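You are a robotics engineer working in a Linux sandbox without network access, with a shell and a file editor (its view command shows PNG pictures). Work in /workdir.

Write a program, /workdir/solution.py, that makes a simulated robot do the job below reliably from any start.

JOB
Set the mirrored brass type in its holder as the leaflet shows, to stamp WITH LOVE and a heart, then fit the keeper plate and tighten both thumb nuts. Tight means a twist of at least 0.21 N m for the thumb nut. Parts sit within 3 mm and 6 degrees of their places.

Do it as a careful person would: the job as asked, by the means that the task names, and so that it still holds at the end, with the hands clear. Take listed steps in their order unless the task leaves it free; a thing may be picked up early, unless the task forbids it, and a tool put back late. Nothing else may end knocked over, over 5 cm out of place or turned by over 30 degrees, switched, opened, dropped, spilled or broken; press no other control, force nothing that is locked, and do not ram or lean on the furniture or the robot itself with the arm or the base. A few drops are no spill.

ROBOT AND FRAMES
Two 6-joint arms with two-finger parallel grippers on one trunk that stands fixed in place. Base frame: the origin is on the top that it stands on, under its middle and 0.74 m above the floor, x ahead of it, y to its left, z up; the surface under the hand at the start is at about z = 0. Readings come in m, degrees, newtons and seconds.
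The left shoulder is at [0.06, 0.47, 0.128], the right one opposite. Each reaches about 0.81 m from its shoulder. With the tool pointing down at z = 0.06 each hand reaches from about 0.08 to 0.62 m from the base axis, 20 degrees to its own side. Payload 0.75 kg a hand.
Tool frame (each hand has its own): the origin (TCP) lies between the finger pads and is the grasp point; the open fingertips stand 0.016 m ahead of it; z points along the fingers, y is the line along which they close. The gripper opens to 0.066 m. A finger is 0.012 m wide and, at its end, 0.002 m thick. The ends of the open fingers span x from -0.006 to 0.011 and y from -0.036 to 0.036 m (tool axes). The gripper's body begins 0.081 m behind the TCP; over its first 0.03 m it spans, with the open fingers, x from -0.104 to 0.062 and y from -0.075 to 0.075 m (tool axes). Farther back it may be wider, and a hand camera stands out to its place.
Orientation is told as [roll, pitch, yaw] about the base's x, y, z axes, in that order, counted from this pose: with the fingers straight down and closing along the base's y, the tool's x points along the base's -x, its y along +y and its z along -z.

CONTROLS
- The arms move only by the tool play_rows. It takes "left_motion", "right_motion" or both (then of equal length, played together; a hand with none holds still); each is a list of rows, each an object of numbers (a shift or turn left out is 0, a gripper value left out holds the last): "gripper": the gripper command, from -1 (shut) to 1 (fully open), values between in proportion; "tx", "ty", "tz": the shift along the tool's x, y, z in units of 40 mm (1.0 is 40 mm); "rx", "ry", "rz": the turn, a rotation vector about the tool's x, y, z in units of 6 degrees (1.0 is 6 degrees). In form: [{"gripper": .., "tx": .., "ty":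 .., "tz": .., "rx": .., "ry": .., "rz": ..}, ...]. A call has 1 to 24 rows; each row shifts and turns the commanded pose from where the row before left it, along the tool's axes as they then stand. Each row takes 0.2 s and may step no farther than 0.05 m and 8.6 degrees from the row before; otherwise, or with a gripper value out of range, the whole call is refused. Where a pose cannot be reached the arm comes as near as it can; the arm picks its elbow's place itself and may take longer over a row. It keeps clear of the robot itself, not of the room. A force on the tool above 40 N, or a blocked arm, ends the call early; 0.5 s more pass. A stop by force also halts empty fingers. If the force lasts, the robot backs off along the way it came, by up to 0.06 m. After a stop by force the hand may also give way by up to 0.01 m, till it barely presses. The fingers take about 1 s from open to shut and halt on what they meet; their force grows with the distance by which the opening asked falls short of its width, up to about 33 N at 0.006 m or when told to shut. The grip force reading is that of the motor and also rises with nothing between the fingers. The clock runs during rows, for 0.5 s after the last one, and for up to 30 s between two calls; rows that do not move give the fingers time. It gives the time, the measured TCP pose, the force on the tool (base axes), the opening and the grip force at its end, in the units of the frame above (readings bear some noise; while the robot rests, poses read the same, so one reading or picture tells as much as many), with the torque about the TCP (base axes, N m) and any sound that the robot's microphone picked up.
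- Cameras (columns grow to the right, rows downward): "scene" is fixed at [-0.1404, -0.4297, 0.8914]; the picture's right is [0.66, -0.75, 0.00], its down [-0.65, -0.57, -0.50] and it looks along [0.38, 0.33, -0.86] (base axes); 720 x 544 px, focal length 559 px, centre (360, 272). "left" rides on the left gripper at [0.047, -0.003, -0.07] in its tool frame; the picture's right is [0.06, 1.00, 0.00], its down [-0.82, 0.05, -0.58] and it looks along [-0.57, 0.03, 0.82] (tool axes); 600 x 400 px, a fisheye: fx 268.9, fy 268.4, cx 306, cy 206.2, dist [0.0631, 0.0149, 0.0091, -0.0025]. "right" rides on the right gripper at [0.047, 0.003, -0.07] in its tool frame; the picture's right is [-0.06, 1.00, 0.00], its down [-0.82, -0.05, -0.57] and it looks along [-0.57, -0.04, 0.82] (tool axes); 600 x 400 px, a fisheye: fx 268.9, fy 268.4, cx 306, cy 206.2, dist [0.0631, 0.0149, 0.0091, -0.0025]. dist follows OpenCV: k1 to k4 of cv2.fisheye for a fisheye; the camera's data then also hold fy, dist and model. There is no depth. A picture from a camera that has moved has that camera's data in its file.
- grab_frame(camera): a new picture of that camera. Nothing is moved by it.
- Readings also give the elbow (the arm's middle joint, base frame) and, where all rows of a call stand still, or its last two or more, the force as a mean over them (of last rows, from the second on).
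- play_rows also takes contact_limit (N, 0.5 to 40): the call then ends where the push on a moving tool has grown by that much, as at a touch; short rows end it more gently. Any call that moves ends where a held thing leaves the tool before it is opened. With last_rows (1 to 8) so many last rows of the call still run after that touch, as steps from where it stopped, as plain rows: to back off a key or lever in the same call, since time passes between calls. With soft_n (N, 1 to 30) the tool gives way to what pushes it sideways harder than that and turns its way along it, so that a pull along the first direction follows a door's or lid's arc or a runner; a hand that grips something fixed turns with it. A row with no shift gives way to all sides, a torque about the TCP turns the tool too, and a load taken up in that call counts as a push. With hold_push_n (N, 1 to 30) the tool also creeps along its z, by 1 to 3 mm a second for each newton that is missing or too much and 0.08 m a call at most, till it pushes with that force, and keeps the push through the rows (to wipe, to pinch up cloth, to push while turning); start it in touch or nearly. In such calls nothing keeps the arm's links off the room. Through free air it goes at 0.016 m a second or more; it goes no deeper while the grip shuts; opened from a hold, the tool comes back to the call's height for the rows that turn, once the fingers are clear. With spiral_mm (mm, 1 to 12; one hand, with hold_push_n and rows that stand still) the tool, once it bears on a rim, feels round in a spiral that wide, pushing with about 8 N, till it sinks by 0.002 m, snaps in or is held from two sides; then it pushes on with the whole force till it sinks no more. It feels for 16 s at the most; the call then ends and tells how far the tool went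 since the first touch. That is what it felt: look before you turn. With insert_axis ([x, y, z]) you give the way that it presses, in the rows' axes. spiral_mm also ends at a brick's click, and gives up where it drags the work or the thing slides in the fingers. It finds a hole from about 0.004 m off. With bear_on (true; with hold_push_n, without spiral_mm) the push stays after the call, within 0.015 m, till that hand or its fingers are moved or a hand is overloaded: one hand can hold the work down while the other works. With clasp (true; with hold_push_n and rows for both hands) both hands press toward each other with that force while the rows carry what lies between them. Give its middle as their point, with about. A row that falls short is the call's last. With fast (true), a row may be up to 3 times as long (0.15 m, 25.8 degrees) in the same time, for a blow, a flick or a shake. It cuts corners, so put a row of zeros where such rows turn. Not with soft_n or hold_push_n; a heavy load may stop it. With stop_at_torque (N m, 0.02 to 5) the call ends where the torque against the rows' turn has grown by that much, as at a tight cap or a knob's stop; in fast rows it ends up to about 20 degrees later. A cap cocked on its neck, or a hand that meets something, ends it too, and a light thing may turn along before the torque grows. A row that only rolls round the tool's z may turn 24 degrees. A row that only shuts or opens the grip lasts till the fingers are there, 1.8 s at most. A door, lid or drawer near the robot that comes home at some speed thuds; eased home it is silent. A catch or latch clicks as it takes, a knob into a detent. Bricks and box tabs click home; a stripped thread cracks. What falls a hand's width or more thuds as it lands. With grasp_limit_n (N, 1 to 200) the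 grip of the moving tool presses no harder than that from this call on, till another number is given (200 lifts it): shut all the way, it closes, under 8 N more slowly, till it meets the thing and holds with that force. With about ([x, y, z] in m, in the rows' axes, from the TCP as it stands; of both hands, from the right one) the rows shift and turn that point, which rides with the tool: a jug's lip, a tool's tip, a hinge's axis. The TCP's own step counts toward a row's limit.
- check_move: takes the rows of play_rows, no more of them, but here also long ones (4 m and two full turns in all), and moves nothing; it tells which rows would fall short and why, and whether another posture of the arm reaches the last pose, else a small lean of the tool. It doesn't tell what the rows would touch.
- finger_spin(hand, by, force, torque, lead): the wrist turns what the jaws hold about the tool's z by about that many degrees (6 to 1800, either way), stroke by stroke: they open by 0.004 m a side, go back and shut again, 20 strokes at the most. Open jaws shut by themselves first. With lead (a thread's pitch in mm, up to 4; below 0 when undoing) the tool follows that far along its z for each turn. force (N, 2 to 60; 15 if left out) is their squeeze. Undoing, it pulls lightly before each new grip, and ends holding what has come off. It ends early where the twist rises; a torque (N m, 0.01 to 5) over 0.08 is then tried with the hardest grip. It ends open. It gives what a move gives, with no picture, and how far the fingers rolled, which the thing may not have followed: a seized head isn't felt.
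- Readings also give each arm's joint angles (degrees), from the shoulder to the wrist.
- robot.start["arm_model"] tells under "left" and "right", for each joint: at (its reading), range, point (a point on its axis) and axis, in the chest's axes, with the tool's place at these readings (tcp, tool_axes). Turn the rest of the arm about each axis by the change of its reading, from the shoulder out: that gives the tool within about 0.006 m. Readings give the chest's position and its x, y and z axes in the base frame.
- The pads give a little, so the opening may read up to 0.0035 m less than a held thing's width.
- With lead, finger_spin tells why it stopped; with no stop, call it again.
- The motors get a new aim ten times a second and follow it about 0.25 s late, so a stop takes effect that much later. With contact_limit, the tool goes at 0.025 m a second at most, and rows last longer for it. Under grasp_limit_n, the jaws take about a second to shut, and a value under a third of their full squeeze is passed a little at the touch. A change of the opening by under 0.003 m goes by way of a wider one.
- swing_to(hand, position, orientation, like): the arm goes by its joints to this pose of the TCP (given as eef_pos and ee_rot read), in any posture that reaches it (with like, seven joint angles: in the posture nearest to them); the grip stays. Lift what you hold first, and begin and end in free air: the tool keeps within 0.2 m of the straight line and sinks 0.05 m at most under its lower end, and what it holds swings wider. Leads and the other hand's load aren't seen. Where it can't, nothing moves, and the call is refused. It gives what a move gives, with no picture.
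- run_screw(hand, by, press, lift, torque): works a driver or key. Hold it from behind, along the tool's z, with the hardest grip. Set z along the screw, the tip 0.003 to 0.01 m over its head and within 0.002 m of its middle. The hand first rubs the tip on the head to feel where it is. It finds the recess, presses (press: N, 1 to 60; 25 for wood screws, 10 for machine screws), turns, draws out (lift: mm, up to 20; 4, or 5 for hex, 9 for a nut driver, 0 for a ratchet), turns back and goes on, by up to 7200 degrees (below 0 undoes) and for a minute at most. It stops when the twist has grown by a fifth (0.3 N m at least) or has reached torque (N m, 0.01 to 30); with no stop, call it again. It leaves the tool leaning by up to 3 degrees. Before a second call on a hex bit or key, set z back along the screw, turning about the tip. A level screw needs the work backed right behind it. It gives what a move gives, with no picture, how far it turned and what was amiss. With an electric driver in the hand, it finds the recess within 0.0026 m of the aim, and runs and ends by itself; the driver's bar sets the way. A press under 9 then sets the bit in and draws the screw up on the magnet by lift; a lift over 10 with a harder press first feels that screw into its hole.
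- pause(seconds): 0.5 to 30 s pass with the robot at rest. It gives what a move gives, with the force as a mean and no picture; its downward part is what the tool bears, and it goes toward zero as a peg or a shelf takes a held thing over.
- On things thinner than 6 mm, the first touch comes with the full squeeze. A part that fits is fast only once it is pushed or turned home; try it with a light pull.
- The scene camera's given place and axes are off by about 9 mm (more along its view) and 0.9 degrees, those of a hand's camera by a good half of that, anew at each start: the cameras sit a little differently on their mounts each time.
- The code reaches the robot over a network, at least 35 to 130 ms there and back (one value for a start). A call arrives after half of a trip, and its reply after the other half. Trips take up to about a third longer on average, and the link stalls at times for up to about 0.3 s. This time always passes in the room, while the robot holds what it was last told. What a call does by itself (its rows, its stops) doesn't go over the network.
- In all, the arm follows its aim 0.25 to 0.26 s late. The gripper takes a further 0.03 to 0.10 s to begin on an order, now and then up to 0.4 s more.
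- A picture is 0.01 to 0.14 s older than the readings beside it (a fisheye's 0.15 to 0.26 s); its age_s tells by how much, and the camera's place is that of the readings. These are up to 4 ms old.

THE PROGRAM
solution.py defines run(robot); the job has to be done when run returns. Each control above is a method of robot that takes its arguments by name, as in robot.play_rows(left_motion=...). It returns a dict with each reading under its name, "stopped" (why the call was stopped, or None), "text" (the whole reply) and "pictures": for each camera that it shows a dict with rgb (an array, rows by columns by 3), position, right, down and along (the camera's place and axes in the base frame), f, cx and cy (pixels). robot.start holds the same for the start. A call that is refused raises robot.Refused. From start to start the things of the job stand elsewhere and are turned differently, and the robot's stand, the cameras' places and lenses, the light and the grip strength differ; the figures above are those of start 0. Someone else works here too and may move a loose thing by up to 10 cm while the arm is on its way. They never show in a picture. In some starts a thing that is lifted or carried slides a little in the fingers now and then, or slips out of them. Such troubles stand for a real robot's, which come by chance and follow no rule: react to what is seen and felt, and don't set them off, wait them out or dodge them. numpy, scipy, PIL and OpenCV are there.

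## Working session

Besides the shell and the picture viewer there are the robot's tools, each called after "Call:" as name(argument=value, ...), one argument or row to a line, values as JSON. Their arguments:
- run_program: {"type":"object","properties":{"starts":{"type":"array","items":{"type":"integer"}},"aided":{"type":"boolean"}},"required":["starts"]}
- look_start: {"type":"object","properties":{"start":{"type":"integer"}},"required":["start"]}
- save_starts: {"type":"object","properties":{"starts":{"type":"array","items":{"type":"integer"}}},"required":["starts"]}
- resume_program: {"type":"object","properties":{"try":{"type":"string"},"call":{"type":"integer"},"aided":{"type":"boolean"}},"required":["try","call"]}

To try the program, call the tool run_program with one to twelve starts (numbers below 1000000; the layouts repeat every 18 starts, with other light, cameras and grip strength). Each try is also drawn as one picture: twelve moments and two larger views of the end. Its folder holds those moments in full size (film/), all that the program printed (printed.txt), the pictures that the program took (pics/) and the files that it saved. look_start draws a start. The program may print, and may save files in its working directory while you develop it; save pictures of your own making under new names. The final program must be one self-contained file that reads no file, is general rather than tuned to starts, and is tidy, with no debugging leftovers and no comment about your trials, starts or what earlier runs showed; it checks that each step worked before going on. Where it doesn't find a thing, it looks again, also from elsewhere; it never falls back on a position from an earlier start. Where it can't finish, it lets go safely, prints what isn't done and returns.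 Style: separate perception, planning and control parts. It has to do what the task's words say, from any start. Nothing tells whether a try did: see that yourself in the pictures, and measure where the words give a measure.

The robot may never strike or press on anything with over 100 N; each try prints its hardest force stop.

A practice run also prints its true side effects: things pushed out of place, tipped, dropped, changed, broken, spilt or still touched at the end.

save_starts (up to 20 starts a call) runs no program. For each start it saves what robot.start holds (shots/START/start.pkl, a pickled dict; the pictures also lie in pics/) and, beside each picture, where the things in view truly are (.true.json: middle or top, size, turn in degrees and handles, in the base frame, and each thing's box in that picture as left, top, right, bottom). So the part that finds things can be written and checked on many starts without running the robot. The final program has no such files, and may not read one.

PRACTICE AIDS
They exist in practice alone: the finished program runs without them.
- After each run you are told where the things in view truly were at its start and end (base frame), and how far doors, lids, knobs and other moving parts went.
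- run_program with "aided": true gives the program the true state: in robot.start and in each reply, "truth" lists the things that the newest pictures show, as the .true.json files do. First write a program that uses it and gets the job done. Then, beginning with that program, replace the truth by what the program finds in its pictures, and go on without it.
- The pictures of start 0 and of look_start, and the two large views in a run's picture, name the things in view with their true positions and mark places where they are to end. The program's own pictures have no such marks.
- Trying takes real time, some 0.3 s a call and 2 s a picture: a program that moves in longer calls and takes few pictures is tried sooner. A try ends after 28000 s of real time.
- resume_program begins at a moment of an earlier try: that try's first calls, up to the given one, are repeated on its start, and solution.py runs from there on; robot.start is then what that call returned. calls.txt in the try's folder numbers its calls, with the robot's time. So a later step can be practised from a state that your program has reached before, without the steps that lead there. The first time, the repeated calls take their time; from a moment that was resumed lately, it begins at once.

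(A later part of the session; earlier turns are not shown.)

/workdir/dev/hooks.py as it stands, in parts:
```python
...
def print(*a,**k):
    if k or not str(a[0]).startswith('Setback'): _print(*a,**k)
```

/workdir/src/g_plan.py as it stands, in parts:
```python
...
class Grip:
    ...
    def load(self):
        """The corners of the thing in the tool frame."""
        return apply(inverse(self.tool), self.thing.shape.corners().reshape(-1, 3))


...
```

```bash
cd /workdir; cat src/d_calibrate.py src/e_things.py
```

```text
def footprint(boxes, yaw, cell, half, grow=0.0):
    """Top view of boxes as a 0/1 picture whose rows run along x, centred on the origin."""
    rows, columns = (round(h / cell) for h in half)
    canvas = np.zeros((2 * rows + 1, 2 * columns + 1), np.float32)
    for low, high in boxes:
        low, high = low[:2] - grow, high[:2] + grow
        corners = np.array([low, (low[0], high[1]), high, (high[0], low[1])]) @ rot_z(yaw)[:2, :2].T
        corners = (corners / cell + [rows, columns])[:, ::-1]
        cv2.fillConvexPoly(canvas, np.round(corners * 16).astype(np.int32), 1.0, shift=4)
    return canvas


def match_footprint(votes, grid, boxes, yaws, half, band):
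    """Best planar pose of a footprint on a map that is positive on the thing, negative off it."""
    cell, best = float(grid[1, 0, 0] - grid[0, 0, 0]), (-np.inf, None)
    for yaw in yaws:
        inner = footprint(boxes, yaw, cell, half)
        template = 2 * inner - footprint(boxes, yaw, cell, half, band)
        scores = cv2.matchTemplate(votes, template / np.abs(template).sum(), cv2.TM_CCORR)
        row, column = np.unravel_index(scores.argmax(), scores.shape)
        if scores[row, column] > best[0]:
            x, y, _ = grid[row + inner.shape[0] // 2, column + inner.shape[1] // 2]
            best = float(scores[row, column]), pose(rot_z(yaw), (x, y, 0))
    return best


def vote_map(pictures, grid, judge):
    """Mean of a judgement of colours, from -1 to 1, over the pictures that show each grid point."""
    total, count = 0, 0
    for picture in pictures:
        pixels = picture.project(grid)
        shown = picture.shows(pixels)
        total, count = total + judge(picture.sample(pixels)) * shown, count + shown
    return (total / np.maximum(count, 1)).astype(np.float32)


def green_vote(colours):
    return np.clip((-0.07 - redness(colours)) / 0.02, -1, 1)


def grey_vote(colours):
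    return np.minimum(np.clip((0.05 - warmth(colours)) / 0.02, -1, 1), -green_vote(colours))


def mark_mats(picture):
    """Finds the mats in a picture whose camera pose is still rough: their pose and Marks."""
    grid = ground_grid((0.0, 0.5), (-0.5, 0.5), 8 * MM, 5 * MM)
    _, board = match_footprint(vote_map([picture], grid, green_vote), grid, MATS.boxes,
                               np.arange(-6, 7, 3) * DEG, (0.15, 0.34), 20 * MM)
    board, share = fit_shape([picture], MATS, board, (24, 12, 5),
                             stiffness([20 * MM] * 3, [3 * DEG] * 3))
    marks = mark_shape(picture, MATS, board, 3)[0]
    return (board, marks) if share > 0.6 and marks.hits(board) >= 40 else None


def find_bar(pictures, shape, board, height, skip=None):
    """Finds the holder or the keeper, both long and grey, anywhere in front of the leaflet."""
    x, y, _ = board[:3, 3]
    grid = ground_grid((x - 0.36, x + 0.27), (y - 0.36, y + 0.36), height + 8 * MM, 4 * MM)
    votes = vote_map(pictures, grid, grey_vote)
    votes[(grid[..., 0] > x + 0.14) & (votes > 0)] = 0
    if skip is not None:
        votes[(np.abs(apply(inverse(skip), grid)[..., :2]) < HOLDER.boxes[0, 1, :2]).all(-1)] = -0.5
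    score, where = match_footprint(votes, grid, shape.boxes, np.arange(-60, 61, 3) * DEG,
                                   (0.14, 0.15), 8 * MM)
    where[2, 3] = height
    where, share = fit_shape(pictures, shape, where, (14, 8, 4, 3),
                             stiffness([8 * MM] * 3, [2 * DEG, 5 * DEG, 3 * DEG]))
    return where if score > 0.3 and share > 0.4 else None


def adjust(eyes, poses, sightings, scales):
    """Fits the arms' unknowns and the poses of the things to all edges at once.

    poses maps names to poses, with "board" first; sightings are pairs of a name and Marks.
    Each picture may also stray a little from the arm's model.
    """
    pictures = list({id(m.picture): m.picture for _, m in sightings}.values())
    keys = [id(e) for e in eyes] + list(poses) + [id(p) for p in pictures]
    sizes = [18] * len(eyes) + [6] * (len(poses) + len(pictures))
    slot = {k: np.arange(end - size, end) for k, size, end in zip(keys, sizes, np.cumsum(sizes))}
    trust = np.zeros(sum(sizes))
    values = np.zeros(sum(sizes))
    for eye in eyes:
        trust[slot[id(eye)]], values[slot[id(eye)]] = np.diag(Eye.TRUST), eye.values
    for picture in pictures:
        trust[slot[id(picture)]] = np.diag(stiffness([0.2 * MM] * 3, [0.04 * DEG] * 3))
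    loose = np.diag(stiffness([0.1] * 3, [1.0] * 3)).copy()
    for name in poses:
        trust[slot[name]] = loose
    trust[slot["board"][2:5]] = 1e12  # the board lies flat on the table
    first = dict(poses)
    for scale in scales:
        matrix, vector = np.diag(trust), trust * values
        slopes = {}
        for picture in pictures:
            picture.camera = picture.eye.camera(picture.joints) @ step_pose(values[slot[id(picture)]])
            slopes[id(picture)] = np.hstack([picture.eye.slopes(picture.joints), np.eye(6)])
        for name, marks in sightings:
            picture = marks.picture
            local, pull = marks.equations(poses[name], scale)
            chain = np.hstack([np.eye(6), -adjoint(inverse(poses[name]) @ picture.camera)
                               @ slopes[id(picture)]])
            index = np.concatenate([slot[name], slot[id(picture.eye)], slot[id(picture)]])
            matrix[np.ix_(index, index)] += 0.2 * chain.T @ local @ chain
            vector[index] += 0.2 * chain.T @ pull
        values -= np.linalg.solve(matrix, vector)
        for eye in eyes:
            eye.set(values[slot[id(eye)]].copy())
        for name in poses:
            poses[name] = first[name] @ step_pose(values[slot[name]])
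    for picture in pictures:
        picture.camera = picture.eye.camera(picture.joints) @ step_pose(values[slot[id(picture)]])


def calibrate(eyes, pictures):
    """Calibrates both arms on the mats, the holder and the keeper; gives their poses, or None."""
    for eye in eyes:
        own = [p for p in pictures if p.eye is eye]
        if eye.fit_mount(own[:3]) < 0.6 and eye.fit_mount(own[3:6]) < 0.6:
            return None
        eye.wood = np.median([yellowness(p.rgb[20:180:8, 60:540:8].astype(float)) for p in own])
    for picture in pictures:
        picture.cover_fingers()
        picture.camera = picture.eye.camera(picture.joints)
    found = [f for f in map(mark_mats, pictures) if f]
    if any(sum(m.picture.eye is eye for _, m in found) < 3 for eye in eyes):
        return None
    poses = {"board": shift(*np.median([b[:2, 3] for b, _ in found], 0), 0)}
    adjust(eyes, poses, [("board", m) for _, m in found], (100, 50, 20, 8, 3, 1.5, 1))
    for picture in pictures:
        picture.camera = picture.eye.camera(picture.joints)
    clearest = [m.picture for _, m in found]
    poses["holder"] = find_bar(clearest, HOLDER, poses["board"], 8 * MM)
    if poses["holder"] is None:
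        return None
    poses["keeper"] = find_bar(clearest, KEEPER, poses["board"], 20 * MM, poses["holder"])
    if poses["keeper"] is None:
        return None
    shapes = {"board": MATS, "holder": HOLDER, "keeper": KEEPER}
    for reach in (6, 3, 3):
        sightings = [(name, marks) for picture in pictures for name, shape in shapes.items()
                     for marks in mark_shape(picture, shape, poses[name], reach)]
        adjust(eyes, poses, sightings, [max(reach / 4, 0.6)] * 3)
    return poses


# ======================================================================================
# Perception: blocks, nuts and the leaflet
# ======================================================================================

ON_TABLE = stiffness([6 * MM] * 2, 0.1 * MM, [0.1 * DEG] * 2, 10 * DEG)
LOOSELY = stiffness([5 * MM] * 2, 1.5 * MM, [6 * DEG] * 3)


class Thing:
    """A movable thing. A block's name is None till its letter has been read."""

    def __init__(self, shape, where, name=None):
        self.shape, self.pose, self.name = shape, where, name
        self.views = []  # pictures that show it where it now is
        self.sure = False  # whether it has been told from close by

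    @property
    def middle(self):
        return apply(self.pose, (0, 0, self.shape.height / 2))

    @property
    def standing(self):
        return tilt_of(self.pose[:3, 2]) < (7 if self.shape is NUT else 20) * DEG


def trust_about(where, trust, frame=None):
    """Carries an information matrix from a frame (by default the world's axes) to a thing."""
    change = adjoint(pose(where[:3, :3]) if frame is None else inverse(frame) @ where)
    return change.T @ trust @ change


def rest_poses(shape):
    """Poses in which a block rests with its middle over the origin.

    It may stand, stand on its head, lie flat or lie on its edge.
    """
    lean = math.atan2(FOOT_HALF - SHANK_HALF, shape.height - FOOT_TOP)
    poses = []
    for turn in np.eye(3), rot_x(180 * DEG), rot_z(90 * DEG) @ rot_x(90 * DEG), rot_y(90 * DEG + lean):
        middle, corners = turn[:, 2] * shape.height / 2, shape.corners() @ turn.T
        poses.append(pose(turn, (-middle[0], -middle[1], -corners[..., 2].min())))
    return poses


def brass_vote(colours, wood):
    """From -1 to 1; glare tells nothing."""
    vote = np.clip((yellowness(colours) - wood - 0.36) / 0.14, -1, 1)
    return np.where(colours[..., 1] > 248, np.maximum(vote, 0), vote)


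class Patch:
    """A square cut from a picture round a point, with cells of a fixed size at that point."""

    CELL = 1.2 * MM

    def __init__(self, picture, centre, half):
        self.picture, self.size = picture, 2 * round(half / self.CELL) + 1
        self.scale = picture.lens.focal[0] * self.CELL / length(centre - picture.camera[:3, 3])
        self.corner = picture.project(centre) - self.scale * (self.size // 2)
        self.indices = np.stack(np.meshgrid(*[np.arange(self.size)] * 2), -1)

    def cells(self, points):
        return (self.picture.project(points) - self.corner) / self.scale

    def draw(self, guesses, grow):
        """The silhouette of each guess (shape, pose): 1 on brass and 2 on a black top."""
        canvases = np.zeros((len(guesses), self.size, self.size), np.uint8)
        boxes = {shape: shape.corners(grow) for shape in (LETTER, BLANK)}
        corners = self.cells(np.array([apply(where, boxes[shape]) for shape, where in guesses]))
        corners = np.round(corners * 16).astype(np.int32)
        for canvas, (foot, shank), (shape, where) in zip(canvases, corners, guesses):
            for group in foot, shank:
                cv2.fillConvexPoly(canvas, cv2.convexHull(group), 1, shift=4)
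            if shape.black_top and (self.picture.camera[:3, 3] - where[:3, 3]) @ where[:3, 2] > shape.height:
                cv2.fillConvexPoly(canvas, shank[[1, 3, 7, 5]], 2, shift=4)
        return canvases

    def votes(self, others):
        """Votes for brass and for a letter's face; where other blocks are, nothing is told."""
        pixels = self.corner + self.scale * self.indices
        colours = self.picture.sample(pixels)
        yellow, light = yellowness(colours) - self.picture.eye.wood, colours.mean(-1)
        dark = np.minimum((0.5 - light / self.picture.light) / 0.12, (0.65 - yellow) / 0.15)
        dark = np.minimum(dark, -green_vote(colours))
        pale = np.minimum((0.2 - np.abs(yellow - 0.35)) / 0.06, 0.6)
        shown = self.picture.shows(pixels)
        if others:
            shown &= ~self.draw([(other.shape, other.pose) for other in others], 0.3 * MM).any(0)
        return [(vote * shown).astype(np.float32) for vote in
                (brass_vote(colours, self.picture.eye.wood), np.clip(np.maximum(dark, pale), -1, 1))]


def cover_scores(picture, guesses, offsets, others):
    """How well each guess (shape, pose), shifted by each offset, covers a block in the picture.

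    The score is the area in square millimetres that agrees, less the area that does not and
    less the brass just outside the silhouette. A black top counts only along with brass.
    """
    centre = np.mean([apply(where, (0, 0, shape.height / 2)) for shape, where in guesses], 0)
    inner, outer = Patch(picture, centre, 26 * MM), Patch(picture, centre, 48 * MM)
    brass, face = outer.votes(others)
    places = inner.indices.reshape(-1, 2) + (outer.cells(centre + offsets) - inner.size // 2)[:, None]
    brass, face = (cv2.remap(v, places.astype(np.float32), None, cv2.INTER_LINEAR) for v in (brass, face))
    drawn = inner.draw(guesses, -0.5 * MM)
    ring = np.array([cv2.dilate(d, np.ones((5, 5), np.uint8)) for d in drawn]) * (drawn == 0) > 0
    body, top, beyond = (mask.reshape(len(guesses), -1).astype(np.float32) @ votes.T for mask, votes in
                         ((drawn == 1, brass), (drawn == 2, face), (ring, np.maximum(brass, 0))))
    return (body + np.minimum(top, 3 * np.maximum(body, 0)) - 1.5 * beyond) * (Patch.CELL / MM) ** 2


def best_views(pictures, point, count):
    """The nearest pictures that show the surroundings of a point, from as many sides as may be."""
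    around = point + np.vstack([np.eye(3), -np.eye(3)]) * 12 * MM
    views = [p for p in pictures if p.shows(p.project(around)).sum() >= 5]
    chosen = []
    while views and len(chosen) < count:
        def merit(picture):
            ray = picture.camera[:3, 3] - point
            alike = max((unit(ray) @ unit(c.camera[:3, 3] - point) for c in chosen), default=0)
            return length(ray) * (1 + max(alike, 0) ** 8)
        chosen.append(min(views, key=merit))
        views.remove(chosen[-1])
    return chosen


def mark_rim(picture, points, normals, where, reach, cue):
    """Seeks a flat rim that is given by points and their outward normals."""
    pixels = picture.project(apply(where, points))
    along = picture.project(apply(where, points + 1e-4 * cross(UP, normals))) - pixels
    keep = picture.shows(pixels) & ((picture.camera[:3, 3] - where[:3, 3]) @ where[:3, 2] > 0)
    return Marks(picture, points[keep], pixels[keep], unit(along[keep])[:, ::-1] * [-1, 1], reach, cue)


def mark_glyph(picture, name, where, reach):
    return mark_rim(picture, GLYPHS[name].points, GLYPHS[name].normals, where, reach,
                    lambda colours: -0.1 * brightness(colours))


def fit_glyph(pictures, block):
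    """Moves a standing block onto its letter alone; gives the share of the rim that fits."""
    block.pose, share = fit_edges(lambda where, reach: [mark_glyph(p, block.name, where, reach) for p in pictures],
                                  block.pose, (2.5, 2), trust_about(block.pose, ON_TABLE))
    return share


def fit_block(pictures, block, reaches, trust):
    """Moves a block onto its edges and its letter; gives the share of the edges that fit."""
    def mark(where, reach):
        marks = []
        for picture in pictures:
            points, pixels, normals, outer = block.shape.outline(picture, where, True)
            facing = unit(picture.camera[:3, 3] - block.middle) @ where[:3, 2]
            if block.name in GLYPHS and reach <= 3 and facing > 0.6:
                outer &= points[:, 2] < block.shape.height - 0.1 * MM
                marks.append(mark_glyph(picture, block.name, where, reach))
            marks.append(Marks(picture, points[outer], pixels[outer], normals[outer], reach, block.shape.cue))
        return marks

    block.pose, share = fit_edges(mark, block.pose, reaches, trust)
    return share


def read_letter(pictures, where, quarters=(0, 1, 2, 3), names=GLYPHS):
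    """Likeness of a block's face to each letter, and the block's pose if it were that letter."""
    steps = np.arange(-20, 21) * Glyph.CELL
    face = np.stack(np.broadcast_arrays(steps[:, None], steps[None], GLYPH_TOP), -1)
    best = {name: (-1.0, where) for name in names}
    for quarter, nudge in itertools.product(quarters, (-7, 0, 7)):
        turned = where @ pose(rot_z((90 * quarter + nudge) * DEG))
        scores, total = dict.fromkeys(names, 0), 0
        for picture in pictures:
            ray = apply(inverse(turned), picture.camera[:3, 3]) - face[20, 20]
            # Only the part of the letter's plane behind which the black plate is seen counts.
            middle = 16 + np.clip(ray[:2] / ray[2], -1, 1) * (GLYPH_TOP - LETTER.height) / Glyph.CELL
            (top, left), (bottom, right) = np.clip(np.round([middle - (15, 14), middle + (16, 15)]), 0, 33).astype(int)
            light = picture.sample(picture.project(apply(turned, face[top:bottom + 8, left:right + 8]))).mean(-1)
            weight = (unit(ray)[2] / length(ray)) ** 3
            total += weight
            for name in names:
                scores[name] += weight * cv2.matchTemplate(light, GLYPHS[name].image[top:bottom, left:right],
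                                                           cv2.TM_CCOEFF_NORMED)
        for name in names:
            if scores[name].max() / total > best[name][0]:
                offset = (np.array(np.unravel_index(scores[name].argmax(), (9, 9))) - 4) * Glyph.CELL
                best[name] = float(scores[name].max() / total), turned @ shift(*offset, 0)
    return best


def alike(first, second):
    """Whether two poses of a block are nearly the same, but for half a turn about its length."""
    step = inverse(first) @ second
    return length(step[:3, 3]) < 8 * MM and step[2, 2] > 0.9 and abs(step[0, 0]) > 0.9


def search_block(pictures, seed, ground, others):
    """The block that best explains the brass round a seed, and the mean area that it explains."""
    views = best_views(pictures, seed, 5)
    if not views:
        return None, 0.0
    others = [other for other in others if length(other.middle - seed) < 90 * MM]
    places = ground_grid((-12 * MM, 13 * MM), (-12 * MM, 13 * MM), 0, 2 * MM).reshape(-1, 3) + seed
    places[:, 2] = ground(places)
    origin = places[len(places) // 2]
    guesses = [(shape, pose(rot_z(yaw * DEG), origin) @ rest)
               for shape in (LETTER, BLANK) for kind, rest in enumerate(rest_poses(shape))
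               for yaw in range(0, 360 if kind > 1 else 180, 15)]
    scores = sum(cover_scores(view, guesses, places - origin, others) for view in views)
    best, found, shares = scores.max(1), [], []
    for index in np.argsort(-best):
        shape, where = guesses[index]
        if len(found) == 5 or found and best[index] < 0.7 * best.max():
            break
        where = shift(*places[scores[index].argmax()] - origin) @ where
        if not any(b.shape is shape and alike(b.pose, where) for b in found):
            found.append(Thing(shape, where))
            shares.append(fit_block(views, found[-1], (5, 2.5), trust_about(where, ON_TABLE)))
    fitted = [(block.shape, block.pose) for block in found]
    areas = np.mean([cover_scores(view, fitted, np.zeros((1, 3)), others) for view in views], 0)[:, 0]
    choice = np.argmax(areas * (np.array(shares) + 0.5) * [1 - 0.15 * (b.pose[2, 2] < -0.9) for b in found])
    found[choice].views = views
    return found[choice], float(areas[choice])


def find_blocks(pictures, area, ground, known):
    """Finds the blocks in an area (ranges of x and y) that are not among the known ones."""
    grid = ground_grid(*area, 0, 4 * MM)
    grid[..., 2] = ground(grid) + 9 * MM
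    votes, count = 0, 0
    for picture in pictures:
        pixels = picture.project(grid)
        shown = picture.shows(pixels)
        votes = votes + (brass_vote(picture.sample(pixels), picture.eye.wood) > 0) * shown
        count = count + shown
    votes = cv2.blur((votes / (count + 0.2)).astype(np.float32), (2, 2))
    seeds = list(grid[votes > 0.5][np.argsort(-votes[votes > 0.5])])
    blocks = []
    while seeds:
        seed = seeds.pop(0)
        if any(box_distance(apply(inverse(b.pose), seed), b.shape.boxes).min() < 6 * MM for b in known + blocks):
            continue
        block, size = search_block(pictures, seed, ground, known + blocks)
        if size > 60:
            blocks.append(block)
        seeds = [s for s in seeds if length(s - seed) > 10 * MM]
    return blocks


def fit_nut(pictures, nut, reaches, trust, cue=colourfulness):
    """Moves a nut onto the rim of its top and of its bore; gives the share of them that fits."""
    angles = np.arange(36) * 10 * DEG
    spokes = np.column_stack([np.cos(angles), np.sin(angles), np.zeros(36)])
    top = NUT.height * UP

    def mark(where, reach):
        marks = [mark_rim(p, NUT_RADIUS * spokes + top, spokes, where, reach, cue) for p in pictures]
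        if reach <= 4:
            marks += [mark_rim(p, NUT_BORE * spokes[::3] + top, spokes[::3], where, reach,
                               lambda colours: 0.1 * brightness(colours)) for p in pictures]
        return marks

    nut.pose, share = fit_edges(mark, nut.pose, reaches, trust)
    return share


def search_nut(pictures, seed, board, ground):
    """The nut round a seed, flat or leaning on the edge of the board, and the share that fits."""
    views = best_views(pictures, seed, 5)
    flat = shift(seed[0], seed[1], ground(seed))
    trials = [(flat, ON_TABLE)]
    beyond = np.abs(apply(inverse(board), seed)[:2]) - BOARD[1, :2]
    for axis in np.flatnonzero((-8 * MM < beyond) & (beyond < 24 * MM) & (beyond[::-1] < 10 * MM)):
        outward = board[:3, axis] * np.sign((seed - board[:3, 3]) @ board[:3, axis])
        for lean in 18 * DEG, 30 * DEG, 43 * DEG:
            turn = rotation(cross(UP, outward) * lean)
            top = [seed[0], seed[1], NUT_RADIUS * math.sin(lean) + NUT.height * math.cos(lean)]
            trials.append((pose(turn, top - NUT.height * turn[:, 2]), LOOSELY))
    nuts = [Thing(NUT, where, "nut") for where, _ in trials]
    shares = [fit_nut(views, nut, (10, 6, 3.5, 2), trust_about(*trial)) for nut, trial in zip(nuts, trials)]
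    shares[0] += 0.06
    nuts[np.argmax(shares)].views = views
    return nuts[np.argmax(shares)], max(shares)


def find_nuts(pictures, area, board, ground, taken):
    """What looks like a nut in an area, the likeliest first; taken(points) rules places out."""
    grid = ground_grid(*area, 0, 3 * MM)
    grid[..., 2] = np.maximum(ground(grid) + NUT.height, 15 * MM)
    radii = length(ground_grid((-21 * MM, 22 * MM), (-21 * MM, 22 * MM), 0, 3 * MM))
    disc, ring = radii < 11.5 * MM, (16 * MM < radii) & (radii < 22 * MM)
    scores = cv2.filter2D(vote_map(pictures, grid, grey_vote), -1, (disc / disc.sum() - ring / ring.sum()) / 2)
    scores[taken(grid)] = 0
    found = []
    while len(found) < 5 and scores.max() > 0.33:
        best = np.unravel_index(scores.argmax(), scores.shape)
        nut, share = search_nut(pictures, grid[best].astype(float), board, ground)
        found.append((scores[best] + share, nut))
        scores[length((grid - grid[best])[..., :2]) < 24 * MM] = 0
    return [nut for merit, nut in sorted(found, key=lambda pair: -pair[0]) if merit > 0.7]


def find_leaflet(pictures, board):
    """The pose of the leaflet, which stands behind the board, or None."""
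    x, y, _ = board[:3, 3]
    grid = ground_grid((x + 0.05, x + 0.36), (y - 0.42, y + 0.42), 0, 5 * MM)
    _, foot = match_footprint(vote_map(pictures, grid, grey_vote), grid, [box(12, 210, 0, 1, x=12)],
                              np.arange(-15, 16, 2.5) * DEG, (0.1, 0.24), 12 * MM)
    views = [p for p in pictures if p.camera[0, 2] > -0.75 and p.camera[0, 3] > x - 0.2]
    where = foot @ LEAFLET_LEAN
    trust = trust_about(where, stiffness([15 * MM] * 2, 0.5 * MM, 0.2 * DEG, [3 * DEG] * 2))
    where, share = fit_shape(views, LEAFLET, where, (20, 10, 5, 3), trust)
    return where if share > 0.3 else None
```

```bash
cd /workdir; cat dev/hooks.py dev/env.py dev/m_a.py dev/m_d.py dev/build.sh dev/lg.sh; cat dev/w3.py dev/w4.py dev/p1.py; ls runs | tail -30; df -h . | tail -1
```

```text
# ---- dev hooks
import os,sys,pickle,time,json,glob,copy,traceback
np.set_printoptions(linewidth=220,precision=2,suppress=True)
_LOG=open('log.txt','a'); _PICS=[]; _DATA={}; _N=[0]; _RIG=[]
def log(*a):
    print(f"[{_N[0]} t={_RIG[0].readings['t']:.0f} cpu={time.process_time():.0f}]" if _RIG else '',*a,file=_LOG,flush=True)
_call=Rig.call
def _c(self,control,**a):
    if not _RIG: _RIG.append(self)
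    r=_call(self,control,**a); _N[0]+=1
    if r['stopped'] or control not in('play_rows','grab_frame') or 'sound' in r['text'].lower() or 'hear' in r['text'].lower(): log(control,{k:v for k,v in a.items() if 'motion' not in k},'STOP' if r['stopped'] else '',r['stopped'],'|',' / '.join(l for l in r['text'].split('\n') if not l.startswith(('left_','right_','chest','t:')))[:700])
    return r
Rig.call=_c
_look=Hand.look
def _l(self):
    p=_look(self); p.n=_N[0]; p.hand=self.name; _PICS.append((p.n,self.name,p.joints,p.opening,_DATA.get('tag'))); return p
Hand.look=_l
def _short(n): return n.replace('letter ','').replace(' type block','').replace('steel type ','').replace('black ','').replace('thumb ','').replace(' plate','')
def _truth():
    s=int(os.getcwd().split('start')[-1].split('_')[0]); d={}
    for f in glob.glob(f'/workdir/shots/{s%18}/pics/*.true.json'):
        for t in json.load(open(f))['things']:
            k=_short(t['name']); d[k+str(t['centre'][1]) if k=='nut' or k[:4]=='type' else k]=t
    return d
def _dump(**k):
    _DATA.update(k); rig=_RIG[0]
    pickle.dump(dict(_DATA,pics=_PICS,start=_DATA.get('start0') or {k:v for k,v in rig.robot.start.items() if k not in('truth',)},eyes={h.name:(h.eye.values,h.eye.mount) for h in rig.hands}),open('dump.pkl','wb'))
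def _state(job):
    w=job.world; th=list(dict.fromkeys([w.holder,w.keeper]+w.loose+w.row+w.fitted+[h.held.thing for h in job.hands if h.held])); ix=lambda L:[th.index(t) for t in L]
    return dict(n=_N[0],things=[(next(k for k in('HOLDER','KEEPER','LETTER','BLANK','NUT') if globals()[k] is t.shape),t.pose,t.name,t.sure) for t in th],loose=ix(w.loose),row=ix(w.row),fitted=ix(w.fitted),board=w.board,leaflet=w.leaflet,anchor=w.anchor,tight=ix(w.tight),
        hands=[(h.eye.values,h.eye.mount,h.eye.wood,h.lead,h.held and(th.index(h.held.thing),h.held.tool,h.held.width,h.held.square)) for h in job.hands])
_CK={}
def _check(job):
    _CK[_N[0]]=_state(job); pickle.dump(_CK,open('ck.pkl','wb'))
def _restore(st,hands):
    for h,(v,m,wd,ld,_) in zip(hands,st['hands']): h.eye.set(v); h.eye.mount,h.eye.wood,h.lead=m,wd,ld
    w=World(dict(board=st['board'],holder=np.eye(4),keeper=np.eye(4)),st['leaflet'],[apply(h.eye.base,h.eye.linkage.shoulder) for h in hands]); th=[]
    for k,p,n,su in st['things']: th.append(Thing(globals()[k],p,n)); th[-1].sure=su
    w.holder,w.keeper=th[:2]; w.anchor=st.get('anchor',w.holder.pose); w.tight=[th[i] for i in st.get('tight',[])]; w.loose,w.row,w.fitted=([th[i] for i in st[k]] for k in('loose','row','fitted'))
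    for h,x in zip(hands,st['hands']): h.held=x[4] and Grip(th[x[4][0]],*x[4][1:],0)
    return w
def _begin(robot):
    "rig and world, from a checkpoint when resumed (dev/resume.txt: run folder and call)"
    if robot.start['t']>1:
        run,n=open('/workdir/dev/resume.txt').read().split(); D=pickle.load(open(f'/workdir/runs/{run}/dump.pkl','rb')); now=robot.start
        class R: start=D['start']
        rig=Rig(R); rig.robot=robot; rig.readings=dict(D['start'],**now); _RIG.append(rig); _N[0]=int(n); _DATA['start0']=D['start']; rig.call('pause',seconds=.5)
        return rig,_restore(pickle.load(open(f'/workdir/runs/{run}/ck.pkl','rb'))[int(n)],rig.hands)
    rig=Rig(robot); _DATA['tag']='survey'; w=explore(rig); _DATA['tag']='job'; return rig,w
_MOV=[]; _DATA['mov']=_MOV; _send=Hand.send; _follow=Hand.follow
def _s(self,rows,**o):
    if not hasattr(self,'cmd'): self.cmd=self.read_pose()
    q0=self.joints; cs=[self.linkage.solve(self.cmd)]
    for r in rows:
        self.cmd=self.cmd@step_pose(np.array([r.get(k,0) for k in("tx","ty","tz","rx","ry","rz")])*([.04]*3+[6*DEG]*3)); cs.append(self.linkage.solve(self.cmd))
    try: _send(self,rows,**o)
    finally: _MOV.append(dict(n=_N[0],hand=self.name,q0=q0,q1=self.joints,cs=np.array(cs),lead=self.lead.copy(),held=bool(self.held),fast=o.get('fast'),**self.__dict__.pop('info',{})))
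def _f(self,goals,**o):
    self.info=dict(goal=goals[-1],touch=o.get('touch',False),rest=o.get('rest',0)); _follow(self,goals,**o)
Hand.send=_s; Hand.follow=_f
_print=print
def print(*a,**k):
    if k or not str(a[0]).startswith('Setback'): _print(*a,**k)
import os; os.environ['OPENBLAS_NUM_THREADS']='1'
import glob,pickle,json,sys,time,os
for _f in sorted(glob.glob('/workdir/src/[a-y]_*.py')): exec(compile(open(_f).read(),_f,'exec'))
np.set_printoptions(linewidth=220,precision=2,suppress=True,sign=" ",floatmode="fixed")
def rd(r,h): a=np.array(r[h+'_ee_rot'])*DEG; return tool_pose(r[h+'_eef_pos'],a[2],a[1],a[0])
def save(f,a): cv2.imwrite(f,a[...,::-1] if a.ndim==3 else a)
def grid(ims,cols):
    ims=list(ims)
    while len(ims)%cols: ims.append(np.zeros_like(ims[0]))
    return np.vstack([np.hstack(ims[i:i+cols]) for i in range(0,len(ims),cols)])
def dots(a,uv,sc=1,col=(255,0,0),r=1):
    for u in np.reshape(uv,(-1,2)): cv2.circle(a,tuple(np.round(((u+.5)*sc-.5)*8).astype(int)),int(8*r),col,-1,cv2.LINE_AA,3)
def short(n): return n.replace('letter ','').replace(' type block','').replace('steel type ','').replace('black ','').replace('thumb ','').replace(' plate','')
def truth(s):
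    d={}
    for f in glob.glob(f'/workdir/shots/{s%18}/pics/*.true.json'):
        for t in json.load(open(f))['things']:
            k=short(t['name']); d[k+str(t['centre'][1]) if k in('nut','type') or k[:4]=='type' else k]=t
    if 'keeper' in d:
        kx,ky,_=d['keeper']['centre']
        for k,(x,y) in dict(s=(.01,.2),n=(-.045,.2),a=(-.1,.23)).items(): d.setdefault(k,dict(centre=[kx+x,ky+y,.025],yaw=-90,tilt=0,foot_top_z=[.008,.042]))
    return d
def load5(s):
    log=pickle.load(open(f'/workdir/runs/005_start{s}/log.pkl','rb')); st=log[0][2]; last=st
    eyes={h:Eye(Linkage(st,h),st['pictures'][h],rd(st,h)) for h in('left','right')}; P={h:[] for h in eyes}
    for name,kw,r in log[1:]:
        if name=='grab_frame':
            h=kw['camera']; P[h].append(Picture(r['pictures'][h]['rgb'],eyes[h],eyes[h].linkage.solve(rd(last,h)),last[h+'_gripper_width']))
        elif 'left_eef_pos' in r: last=r
    return eyes,P
def loadrun(run,cal=True,tags=None):
    "dump, eyes, pictures of a run"
    D=pickle.load(open(f'/workdir/runs/{run}/dump.pkl','rb')); st=D['start']
    eyes={h:Eye(Linkage(st,h),st['pictures'][h],rd(st,h)) for h in('left','right')}
    if cal:
        for h,e in eyes.items(): e.set(D['eyes'][h][0]); e.mount=D['eyes'][h][1]
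    P=[]; F={h:sorted(glob.glob(f'/workdir/runs/{run}/pics/*_{h}.png'),key=lambda f:int(os.path.basename(f).split('_')[0]))[1:] for h in eyes}
    for n,h,q,w,tag in D['pics']:
        f=F[h].pop(0)
        if tags is not None and not tags(tag): continue
        p=Picture(cv2.imread(f)[...,::-1],eyes[h],q,w); p.n,p.hand,p.tag,p.file=n,h,tag,f; p.cover_fingers(); P.append(p)
    return D,eyes,P
SURV=['007_start2','007_start9','008_start1','008_start15','008_start16','008_start6','006_start4']+[f'005_start{s}' for s in(3,5,7,8,10,11)]
def loadsurvey(run):
    "calibrated survey (cached): eyes, pictures, poses, W, truth"
    s=int(run.split('start')[1]); f=f'/tmp/sv_{run}.pkl'
    if run[:3]=='005': eyes,P=load5(s); P=P['left']+P['right']
    else: D,eyes,P=loadrun(run,False,lambda t:t in('survey',None))
    if os.path.exists(f):
        ps,E,C=pickle.load(open(f,'rb'))
        for h,e in eyes.items(): e.set(E[h][0]); e.mount,e.wood=E[h][1:]
        for p,c in zip(P,C): p.camera=c; p.cover_fingers()
    else:
        ps=calibrate(list(eyes.values()),P); pickle.dump((ps,{h:(e.values,e.mount,e.wood) for h,e in eyes.items()},[p.camera for p in P]),open(f,'wb'))
    T=truth(s); kc=np.array(T['keeper']['centre']); W=pose(rot_z(heading(ps['board'][:3,0])*(s!=15))); W[:2,3]=(ps['keeper'][:3,3]-W[:3,:3]@kc)[:2]
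    return eyes,P,ps,W,T
def groundof(ps): return lambda p: np.where((np.abs(apply(inverse(ps['board']),p)[...,:2])<BOARD[1,:2]).all(-1),8*MM,0.)
def wire(a,p,shape,where,sc=1,o=(0,0),col=(255,0,0)):
    _,px,_,outer=shape.outline(p,where,False); dots(a,px[outer]-o,sc,col,.8); dots(a,px[~outer]-o,sc,(0,255,255),.6)
_h=open('/workdir/dev/hooks.py').read(); exec(_h[_h.index('def _restore'):_h.index('def _begin')])
def log(*a): print(*a)
def loadck(run,n=None,pics=False):
    "rig, world (at the last checkpoint <= n), pictures"
    D=pickle.load(open(f'/workdir/runs/{run}/dump.pkl','rb')); CK=pickle.load(open(f'/workdir/runs/{run}/ck.pkl','rb'))
    class R: start=D['start']
    rig=Rig(R); w=_restore(CK[max([k for k in CK if n is None or k<=n] or [min(CK)])],rig.hands); return rig,w
def getpic(run,n,rig):
    D=pickle.load(open(f'/workdir/runs/{run}/dump.pkl','rb')); i=[p[0] for p in D['pics']].index(n); _,h,q,w,_=D['pics'][i]
    F=sorted(glob.glob(f'/workdir/runs/{run}/pics/*_{h}.png'),key=lambda f:int(os.path.basename(f).split('_')[0])); own=[p[0] for p in D['pics'] if p[1]==h]
    f=F[len(F)-len(own)+own.index(n)]; p=Picture(cv2.imread(f)[...,::-1],rig.hands[h=='right'].eye,q,w); p.cover_fingers(); p.n=n; return p
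_step=Job.step
def _st(self):
    _check(self); _dump(); _step(self)
Job.step=_st
def run(robot):
    try:
        rig,world=_begin(robot); job=Job(rig,world); log('world',[(t.name,np.round(t.middle*1e3).astype(int).tolist(),round(tilt_of(t.pose[:3,2])/DEG)) for t in world.loose])
        job.work(); job.leave(); log('END',job.undone()); print('END',job.undone()); _check(job)
    except Exception: log(traceback.format_exc()); print('EXC')
    _dump()
# keeper and nuts only (no row), with the truth logged if aided
def _tr(rig):
    r=rig.robot.grab_frame(camera='scene'); _N[0]+=1
    tr=r.get('truth') or []; tr=tr['things'] if isinstance(tr,dict) else tr
    return ' '.join(f"{_short(t['name'])[-6:][0].upper()}{np.round(np.array(t['centre'])*1e3).astype(int).tolist()}{t['yaw']:.0f}".replace(', ',',') for t in tr if ('nut' in t['name'] and t['centre'][2]>.035) or 'holder' in t['name'] or 'keeper' in t['name'])
def _fk(self,hand,seat):
    world=self.world; self.bring(hand,world.holder.pose@shift(55*MM,0,0)@seat); self.hover(hand,world.holder.pose@seat@hand.held.tool)
    self.line_up(hand,seat,(0,0,20),(1,1,2))
    spot=self.thread_on(hand,seat,[(0,0),(1,0),(-1,0),(0,1.2),(0,-1.2)],19,11)
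    if spot and self.thread_on(hand,seat,[spot]*2,8,1):
        world.fitted.append(world.keeper); self.let_go(hand,world.holder.pose@seat); return
    raise Setback('keeper')
_pt=Job.pull_tight
def _p(self,*a):
    log('   before',_tr(self.rig)); r=_pt(self,*a); log('   after',_tr(self.rig)); return r
def run(robot):
    global ROW
    try:
        rig,world=_begin(robot); job=Job(rig,world); ROW=[]; Job.fit_keeper=_fk; Job.pull_tight=_p
        job.work(); log('FIRST END',job.undone())
        for k in range(2):
            for nut in list(world.tight):
                hand,first,last=plan_strokes(Room(world,world.fitted),rig.hands,world.seated(nut))
                job.find_nut(hand,nut,over_nut(hand.eye,world.seated(nut),nut.wrist)); log('RETEST')
                hand.move(over_nut(hand.eye,world.seated(nut),nut.wrist),opening=job.NUT_OPENING); job.pull_tight(hand,world.seated(nut)); nut.wrist=hand.joints[5]; hand.rise()
        job.leave(); log('END',job.undone()); print('END',job.undone()); _check(job)
    except Exception: log(traceback.format_exc()); print('EXC')
    _dump()
_fn=Job.find_nut
def _f2(self,hand,nut,tool):
    if not hasattr(nut,'wrist') or hand.tool[2,3]<.07: nut.wrist=hand.joints[5]
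    return _fn(self,hand,nut,tool)
Job.find_nut=_f2
#!/bin/sh
# usage: build.sh [dev main]   (without: the final program)
cd /workdir; if [ -n "$1" ]; then cat src/[a-y]_*.py dev/hooks.py dev/$1 > solution.py; else cat src/[a-y]_*.py > solution.py; fi; python3 -m py_compile solution.py && rm -rf __pycache__ && wc -l solution.py
#!/bin/sh
# lg.sh run pattern [from] [to]: compact log lines
sed -e 's/ cpu=[0-9]*//' -e "s/finger_spin {'hand': '\(.\)[a-z]*', 'by': \([-0-9]*\)[.0-9]*, 'torque': \([.0-9]*\), [^}]*}/SPIN \1 \2 \3/" -e 's/ *fingers rolled//' -e 's/ \/ stopped.*//' -e 's/\([0-9]\.[0-9][0-9]\)[0-9]*/\1/g' -e 's/  */ /g' /workdir/runs/$1/log.txt | awk -v a=${3:-0} -v b=${4:-99999} '{n=substr($1,2)+0} n>=a&&n<=b' | grep -E "$2" | cut -c1-${W:-200}
exec(open('/workdir/dev/env.py').read())
rig,w=loadck(sys.argv[1],int(sys.argv[2]) if len(sys.argv)>2 else None)
for t in w.loose: print(t.name,t.middle*1e3,round(tilt_of(t.pose[:3,2])/DEG),t.sure,end='; ')
print(w.leaflet[:3,3],w.board[:3,3])
exec(open('/workdir/dev/env.py').read())
run=sys.argv[1]; pt=np.array(list(map(float,sys.argv[2].split(','))))*MM; rig,w=loadck(run,0); D=pickle.load(open(f'/workdir/runs/{run}/dump.pkl','rb'))
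P=[getpic(run,p[0],rig) for p in D['pics'] if p[4]=='survey']; ims=[]
for p in best_views(P,pt,8):
    c=np.round(p.project(pt)).astype(int); r=50; a=cv2.copyMakeBorder(p.rgb*(.6+.4*p.clear[...,None]),r,r,r,r,0).astype(np.uint8)[c[1]:c[1]+2*r,c[0]:c[0]+2*r]; a=cv2.resize(a,None,fx=3,fy=3,interpolation=cv2.INTER_CUBIC)
    for t in w.loose:
        if length(t.middle-pt)<.06: wire(a,p,t.shape,t.pose,3,c-r)
    cv2.putText(a,str(p.n),(3,15),0,.5,(255,255,255)); ims.append(a)
save('/tmp/m.png',grid(ims,4))
exec(open('/workdir/dev/env.py').read())
eyes,P,ps,W,T=loadsurvey('007_start2')
class H:
    def __init__(s,n,side): s.name,s.side,s.eye,s.failed=n,side,eyes[n],[]; s.eye.set(np.zeros(18))
hands=[H('left',1),H('right',-1)]
def mkworld(s,leaf=.17):
    T=truth(s); k=T['keeper']['centre']; board=shift(k[0]-.02,k[1],0); h=T['holder']
    hp=pose(rot_z(wrap(2*(h['yaw']+90)*DEG)/2)@rot_y(-h['tilt']*DEG*(s!=14)),h['centre'])@shift(0,0,-.019)
    w=World(dict(board=board,holder=hp,keeper=board@shift(.02,0,.02)),shift(k[0]-.02+leaf,k[1],0)@LEAFLET_LEAN,[(.06,.47),(.06,-.47)])
    for n,t in T.items():
        if n in('holder','keeper') or n[:4]=='type': continue
        c=np.array(t['centre'],float)
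        if n[:3]=='nut':
            d=c-board[:3,3]; o=np.array([np.sign(d[0]),0,0]) if abs(d[0])-.12>abs(d[1])-.31 else np.array([0,np.sign(d[1]),0])
            w.loose.append(Thing(NUT,pose(rotation(cross(UP,o)*t['tilt']*DEG),c)@shift(0,0,-.0065),'nut')); continue
        sh=BLANK if n=='blank' else LETTER; c[2]=t['foot_top_z'][0]; R=rest_poses(sh)[{0:0,90:2,95:3}[t['tilt']]]
        b=Thing(sh,pose(rot_z((t['yaw']+90+FLIP*(t['tilt']>0))*DEG),c)@R,n.upper() if len(n)==1 else n); w.loose.append(b)
    return w
FLIP=int(os.environ.get('FLIP',0))
for s in map(int,sys.argv[1:] or range(18)):
    w=mkworld(s); out=[]; t0=time.process_time()
    for i,n in enumerate(ROW+['keeper','nut','nut']):
        th=w.keeper if n=='keeper' else next(t for t in w.loose if t.name==n)
        if n=='keeper': goals=[w.holder.pose@pose(rot_z(a*DEG),(0,0,RAIL_TOP)) for a in(0,180)]
        elif n=='nut': goals=[w.holder.pose@pose(rot_z(a*DEG),(0,STUD_OFFSET*(1 if i==11 else -1),STUD_TOP)) for a in range(0,360,30)]
        else: goals=[w.holder.pose@slot_pose(i)@pose(rot_z(a*DEG)) for a in((0,180) if n in SYMMETRIC else(0,))]
        o=''
        for step in range(5):
            pl=Planner(w,hands,th,goals); m=pl.plan()
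            if not m: o+='**NONE'; break
            where,fin=pl.place(m.hand,m.grip); lean=lambda p:round(tilt_of(-(p@m.grip.tool)[:3,2])/DEG)
            o+=m.hand.name[0]+(f'{m.ease:.1f}'[1:] if m.ease<.9 else '')+(f'/{lean(th.pose)}>{lean(where)}' if lean(th.pose)>9 or lean(where)>9 else '')+('' if fin else f'({where[0,3]*100:.0f},{where[1,3]*100:.0f})')
            th.pose=where
            if fin: break
        th.pose=goals[0]
        if th in w.loose: w.loose.remove(th)
        (w.row if i<10 else w.fitted).append(th); out.append(f'{n[:2]}:{o}')
    print(s,f'{time.process_time()-t0:.0f}s',' '.join(out),flush=True)
013_start12
013_start13
013_start8
014_start12
014_start2
014_start8
015_start8
016_start8
017_start8
018_start18
018_start19
018_start20
018_start21
018_start24
018_start27
018_start30
018_start33
019_start8
020_start8
021_start8
022_start0
022_start1
022_start12
022_start14
022_start4
022_start9
023_start0
023_start1
023_start14
023_start4
/dev/vda        252G  4.4G   77G   6% /
```

```bash
cd /workdir; W=260 dev/lg.sh 023_start0 'stroke|pulled|before|after|nut|holder|SETBACK|END' | tail -60
```

```text
[170 t=297] pulled True [0.28, 0.37, ('again', 0.22, 24.9), 0.37, ('again', 0.28, 24.9), 0.43, ('again', 0.26, 25.3), 0.45, ('again', 0.27, 25.4), 0.42, ('again', 0.28, 25.3), 0.42, ('again', 0.26, 25.4), 0.42, ('again', 0.34, 25.8)] 25.8
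[172 t=298] after H[239,-61,27]-104 K[240,-63,32]-104 N[266,47,41]125
[175 t=302] holder [ 1.56 -0. -0.02 -0.01 0.02 -0.57] 0.71
[175 t=302] nut 0.75 [-0.28 -0.33 1.99]
[178 t=309] approach nut nut True True [-0.18 0.48 -0.01 0.02 0.02 13.65]
[180 t=312] pick nut right ease 1.00 open 43 lean 0 err [-0.22 -2.25 -0.91 0.16 0.19 -0.04]
[184 t=318] holder [ 1.63 0.13 0.18 0. 0.01 -0.38] 0.65
[188 t=324] strokes right -119.99 105.0
[190 t=326] holder [ 1.76 0.49 -0.05 0.01 -0. -0.5 ] 0.55
[190 t=326] nut 0.71 [ 0.6 -0.7 6.91]
[194 t=334] stroke False 225 0.09 25.1 6.3
[198 t=346] stroke False 224 0.03 25.2 5.7
[204 t=358] stroke False 224 0.05 24.9 5.0
[210 t=369] stroke False 225 0.08 25.0 4.4
[216 t=379] stroke False 224 0.07 24.8 3.8
[222 t=393] stroke False 223 0.05 25.1 3.2
[228 t=406] stroke False 225 0.03 25.1 2.6
[234 t=418] stroke False 224 0.08 25.4 1.9
[240 t=429] stroke False 224 0.11 25.1 1.3
[246 t=440] stroke True 148 -0.2 24.9 0.9
[249 t=443] before H[239,-57,27]-104 K[240,-59,32]-105 N[267,52,41]124 N[211,-165,41]-29
[262 t=457] pulled True [0.23, 0.27, 0.33, ('again', 0.26, 25.1), 0.38, ('again', 0.28, 25.1), 0.48, ('again', 0.32, 25.2), 0.48, ('again', 0.38, 25.2)] 25.2
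[264 t=458] after H[239,-59,27]-104 K[240,-61,32]-105 N[267,50,41]124 N[211,-167,41]-40
[267 t=462] holder [ 0.75 0. 0. -0. -0. -0.71] 0.5
[267 t=462] nut 0.44 [0.53 1.54 2.67]
[267 t=462] SETBACK the nut jams above the keeper
[267 t=462] strokes right -119.99 105.0
[269 t=463] holder [ 1.1 0.07 -0.05 -0. -0. -1.05] 0.32
[269 t=463] SETBACK the holder is not where it was
[317 t=529] strokes right -119.99 105.0
[319 t=535] holder [ 0.17 0.75 -0.05 0.01 -0. -0.08] 0.55
[319 t=535] nut 0.71 [ 0.98 -1. -0.13]
[322 t=539] stroke True 2 -0.35 26.5 -0.1
[325 t=540] before H[239,-59,27]-104 K[240,-61,32]-105 N[267,49,41]124 N[211,-167,41]-40
[343 t=561] pulled True [0.25, 0.19, 0.19, 0.13, 0.12, 0.08, -0.01, -0.03, 0.07, 0.21, 0.31, 0.44, ('again', 0.28, 25.1), 0.5, ('again', 0.35, 25.3)] 25.3
[345 t=562] after H[239,-60,27]-104 K[240,-61,32]-105 N[267,49,41]124 N[211,-168,41]-41
[348 t=565] holder [ 1.13 0.43 -0.02 0.01 -0.01 -0.26] 0.6
[348 t=565] nut 0.75 [ 0.86 -1.09 0.31]
[348 t=565] FIRST END []
[351 t=572] holder [ 0.19 -0.86 -0.09 -0.02 -0. -0.32] 0.53
[351 t=572] nut 0.75 [-0.04 -0.39 0.33]
[353 t=574] before H[239,-60,27]-104 K[240,-61,32]-105 N[267,49,41]124 N[211,-168,41]-41
[377 t=601] pulled True [0.41, ('again', 0.3, 26.4), 0.34, ('again', 0.26, 26.3), 0.35, ('again', 0.28, 26.7), 0.33, ('again', 0.29, 27.0), 0.32, 0.24, 0.21, 0.19, 0.15, 0.11, 0.08, 0.03, -0.05, 0.0, 0.15, 0.5, ('again', 0.37, 25.0)] 25.0
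[379 t=602] after H[239,-60,27]-105 K[240,-61,32]-105 N[267,49,41]122 N[210,-168,41]-42
[383 t=611] holder [-0.67 -0.22 -0.04 -0.01 0.02 -0.04] 0.84
[383 t=611] nut 0.75 [ 1. -0.46 0.38]
[385 t=613] before H[239,-60,27]-105 K[240,-61,32]-105 N[267,49,41]122 N[210,-168,41]-42
[392 t=620] pulled True [0.43, ('again', 0.32, 25.6), 0.47, ('again', 0.4, 26.1)] 26.1
[394 t=621] after H[239,-60,27]-105 K[240,-61,32]-105 N[267,49,41]122 N[210,-168,41]-43
[399 t=630] holder [ 0.05 -0.73 -0.03 -0. 0. -0.07] 0.76
[399 t=630] nut 0.9 [ 0.91 -0.2 -1.07]
[401 t=632] before H[239,-60,27]-105 K[240,-61,32]-105 N[267,49,41]122 N[210,-168,41]-43
[408 t=639] pulled True [0.44, ('again', 0.31, 25.1), 0.48, ('again', 0.37, 25.6)] 25.6
[410 t=640] after H[239,-60,27]-105 K[240,-62,32]-105 N[268,48,41]120 N[210,-168,41]-43
[414 t=649] holder [ 0.34 -0.8 0.01 0. -0. -0.65] 0.49
[414 t=649] nut 0.73 [ 1.02 -0.36 -0.07]
[416 t=650] before H[239,-60,27]-105 K[240,-62,32]-105 N[268,48,41]120 N[210,-168,41]-43
[441 t=679] pulled True [0.42, ('again', 0.32, 26.3), 0.38, ('again', 0.27, 26.5), 0.38, ('again', 0.33, 26.2), 0.31, 0.33, ('again', 0.25, 27.0), 0.29, 0.24, 0.22, 0.19, -0.04, -0.01, 0.03, 0.08, 0.12, 0.23, 0.33, ('again', 0.3, 25.1), 0.41, ('again', 0.33, 2
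[443 t=680] after H[238,-61,27]-105 K[239,-62,32]-105 N[267,48,41]120 N[209,-169,41]-46
[445 t=685] END []
```

```bash
cd /workdir; python3 dev/w3.py 023_start14 0; python3 dev/w4.py 023_start14 449,-18,12; cat shots/14/pics/000_scene.true.json | python3 -c "
import json,sys
for t in json.load(sys.stdin)['things']:
    if 'nut' in t['name'] or 'holder' in t['name'] or 'keeper' in t['name'] or 'leaf' in t['name']: print(t)"
```

```text
W [ 309.85  172.80   23.42] 0 False; I [389.68 -29.38  23.46] 0 False; L [ 440.44 -186.12   23.43] 0 False; H [ 330.52 -172.18   23.39] 0 False; S [ 350.97  212.11   23.39] 0 False; blank [ 435.49  287.16   20.80] 0 False; E [ 192.33 -347.07   15.39] 0 False; O [ 235.08  121.80   23.41] 0 False; N [ 296.33  211.39   23.38] 0 False; V [ 159.89 -291.62   15.37] 0 False; heart [ 277.17  311.84   23.39] 0 False; T [ 176.78 -256.32   15.40] 0 False; A [ 241.12  240.59   23.38] 0 False; nut [ 270.21 -334.10    6.51] 0 False; nut [449.04 -17.99  11.55] 42 False; [ 0.49 -0.09  0.00] [ 0.32  0.01 -0.00]
{'name': 'steel type holder', 'centre': [0.191, -0.04, 0.026], 'size': [0.27, 0.056, 0.038], 'yaw': -51.0, 'tilt': 4, 'foot_top_z': [0.0, 0.053], 'box': [400, 290, 436, 390]}
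{'name': 'black keeper plate', 'centre': [0.34, 0.01, 0.023], 'size': [0.256, 0.042, 0.005], 'yaw': -90.0, 'tilt': 0, 'foot_top_z': [0.02, 0.025], 'box': [293, 285, 399, 344]}
{'name': 'thumb nut', 'centre': [0.445, -0.021, 0.012], 'size': [0.028, 0.028, 0.013], 'yaw': 25.0, 'tilt': 45, 'foot_top_z': [-0.005, 0.029], 'box': [320, 286, 333, 296]}
{'name': 'thumb nut', 'centre': [0.263, -0.335, 0.007], 'size': [0.028, 0.028, 0.013], 'yaw': 141.0, 'tilt': 0, 'foot_top_z': [0.0, 0.013], 'box': [474, 268, 486, 277]}
```

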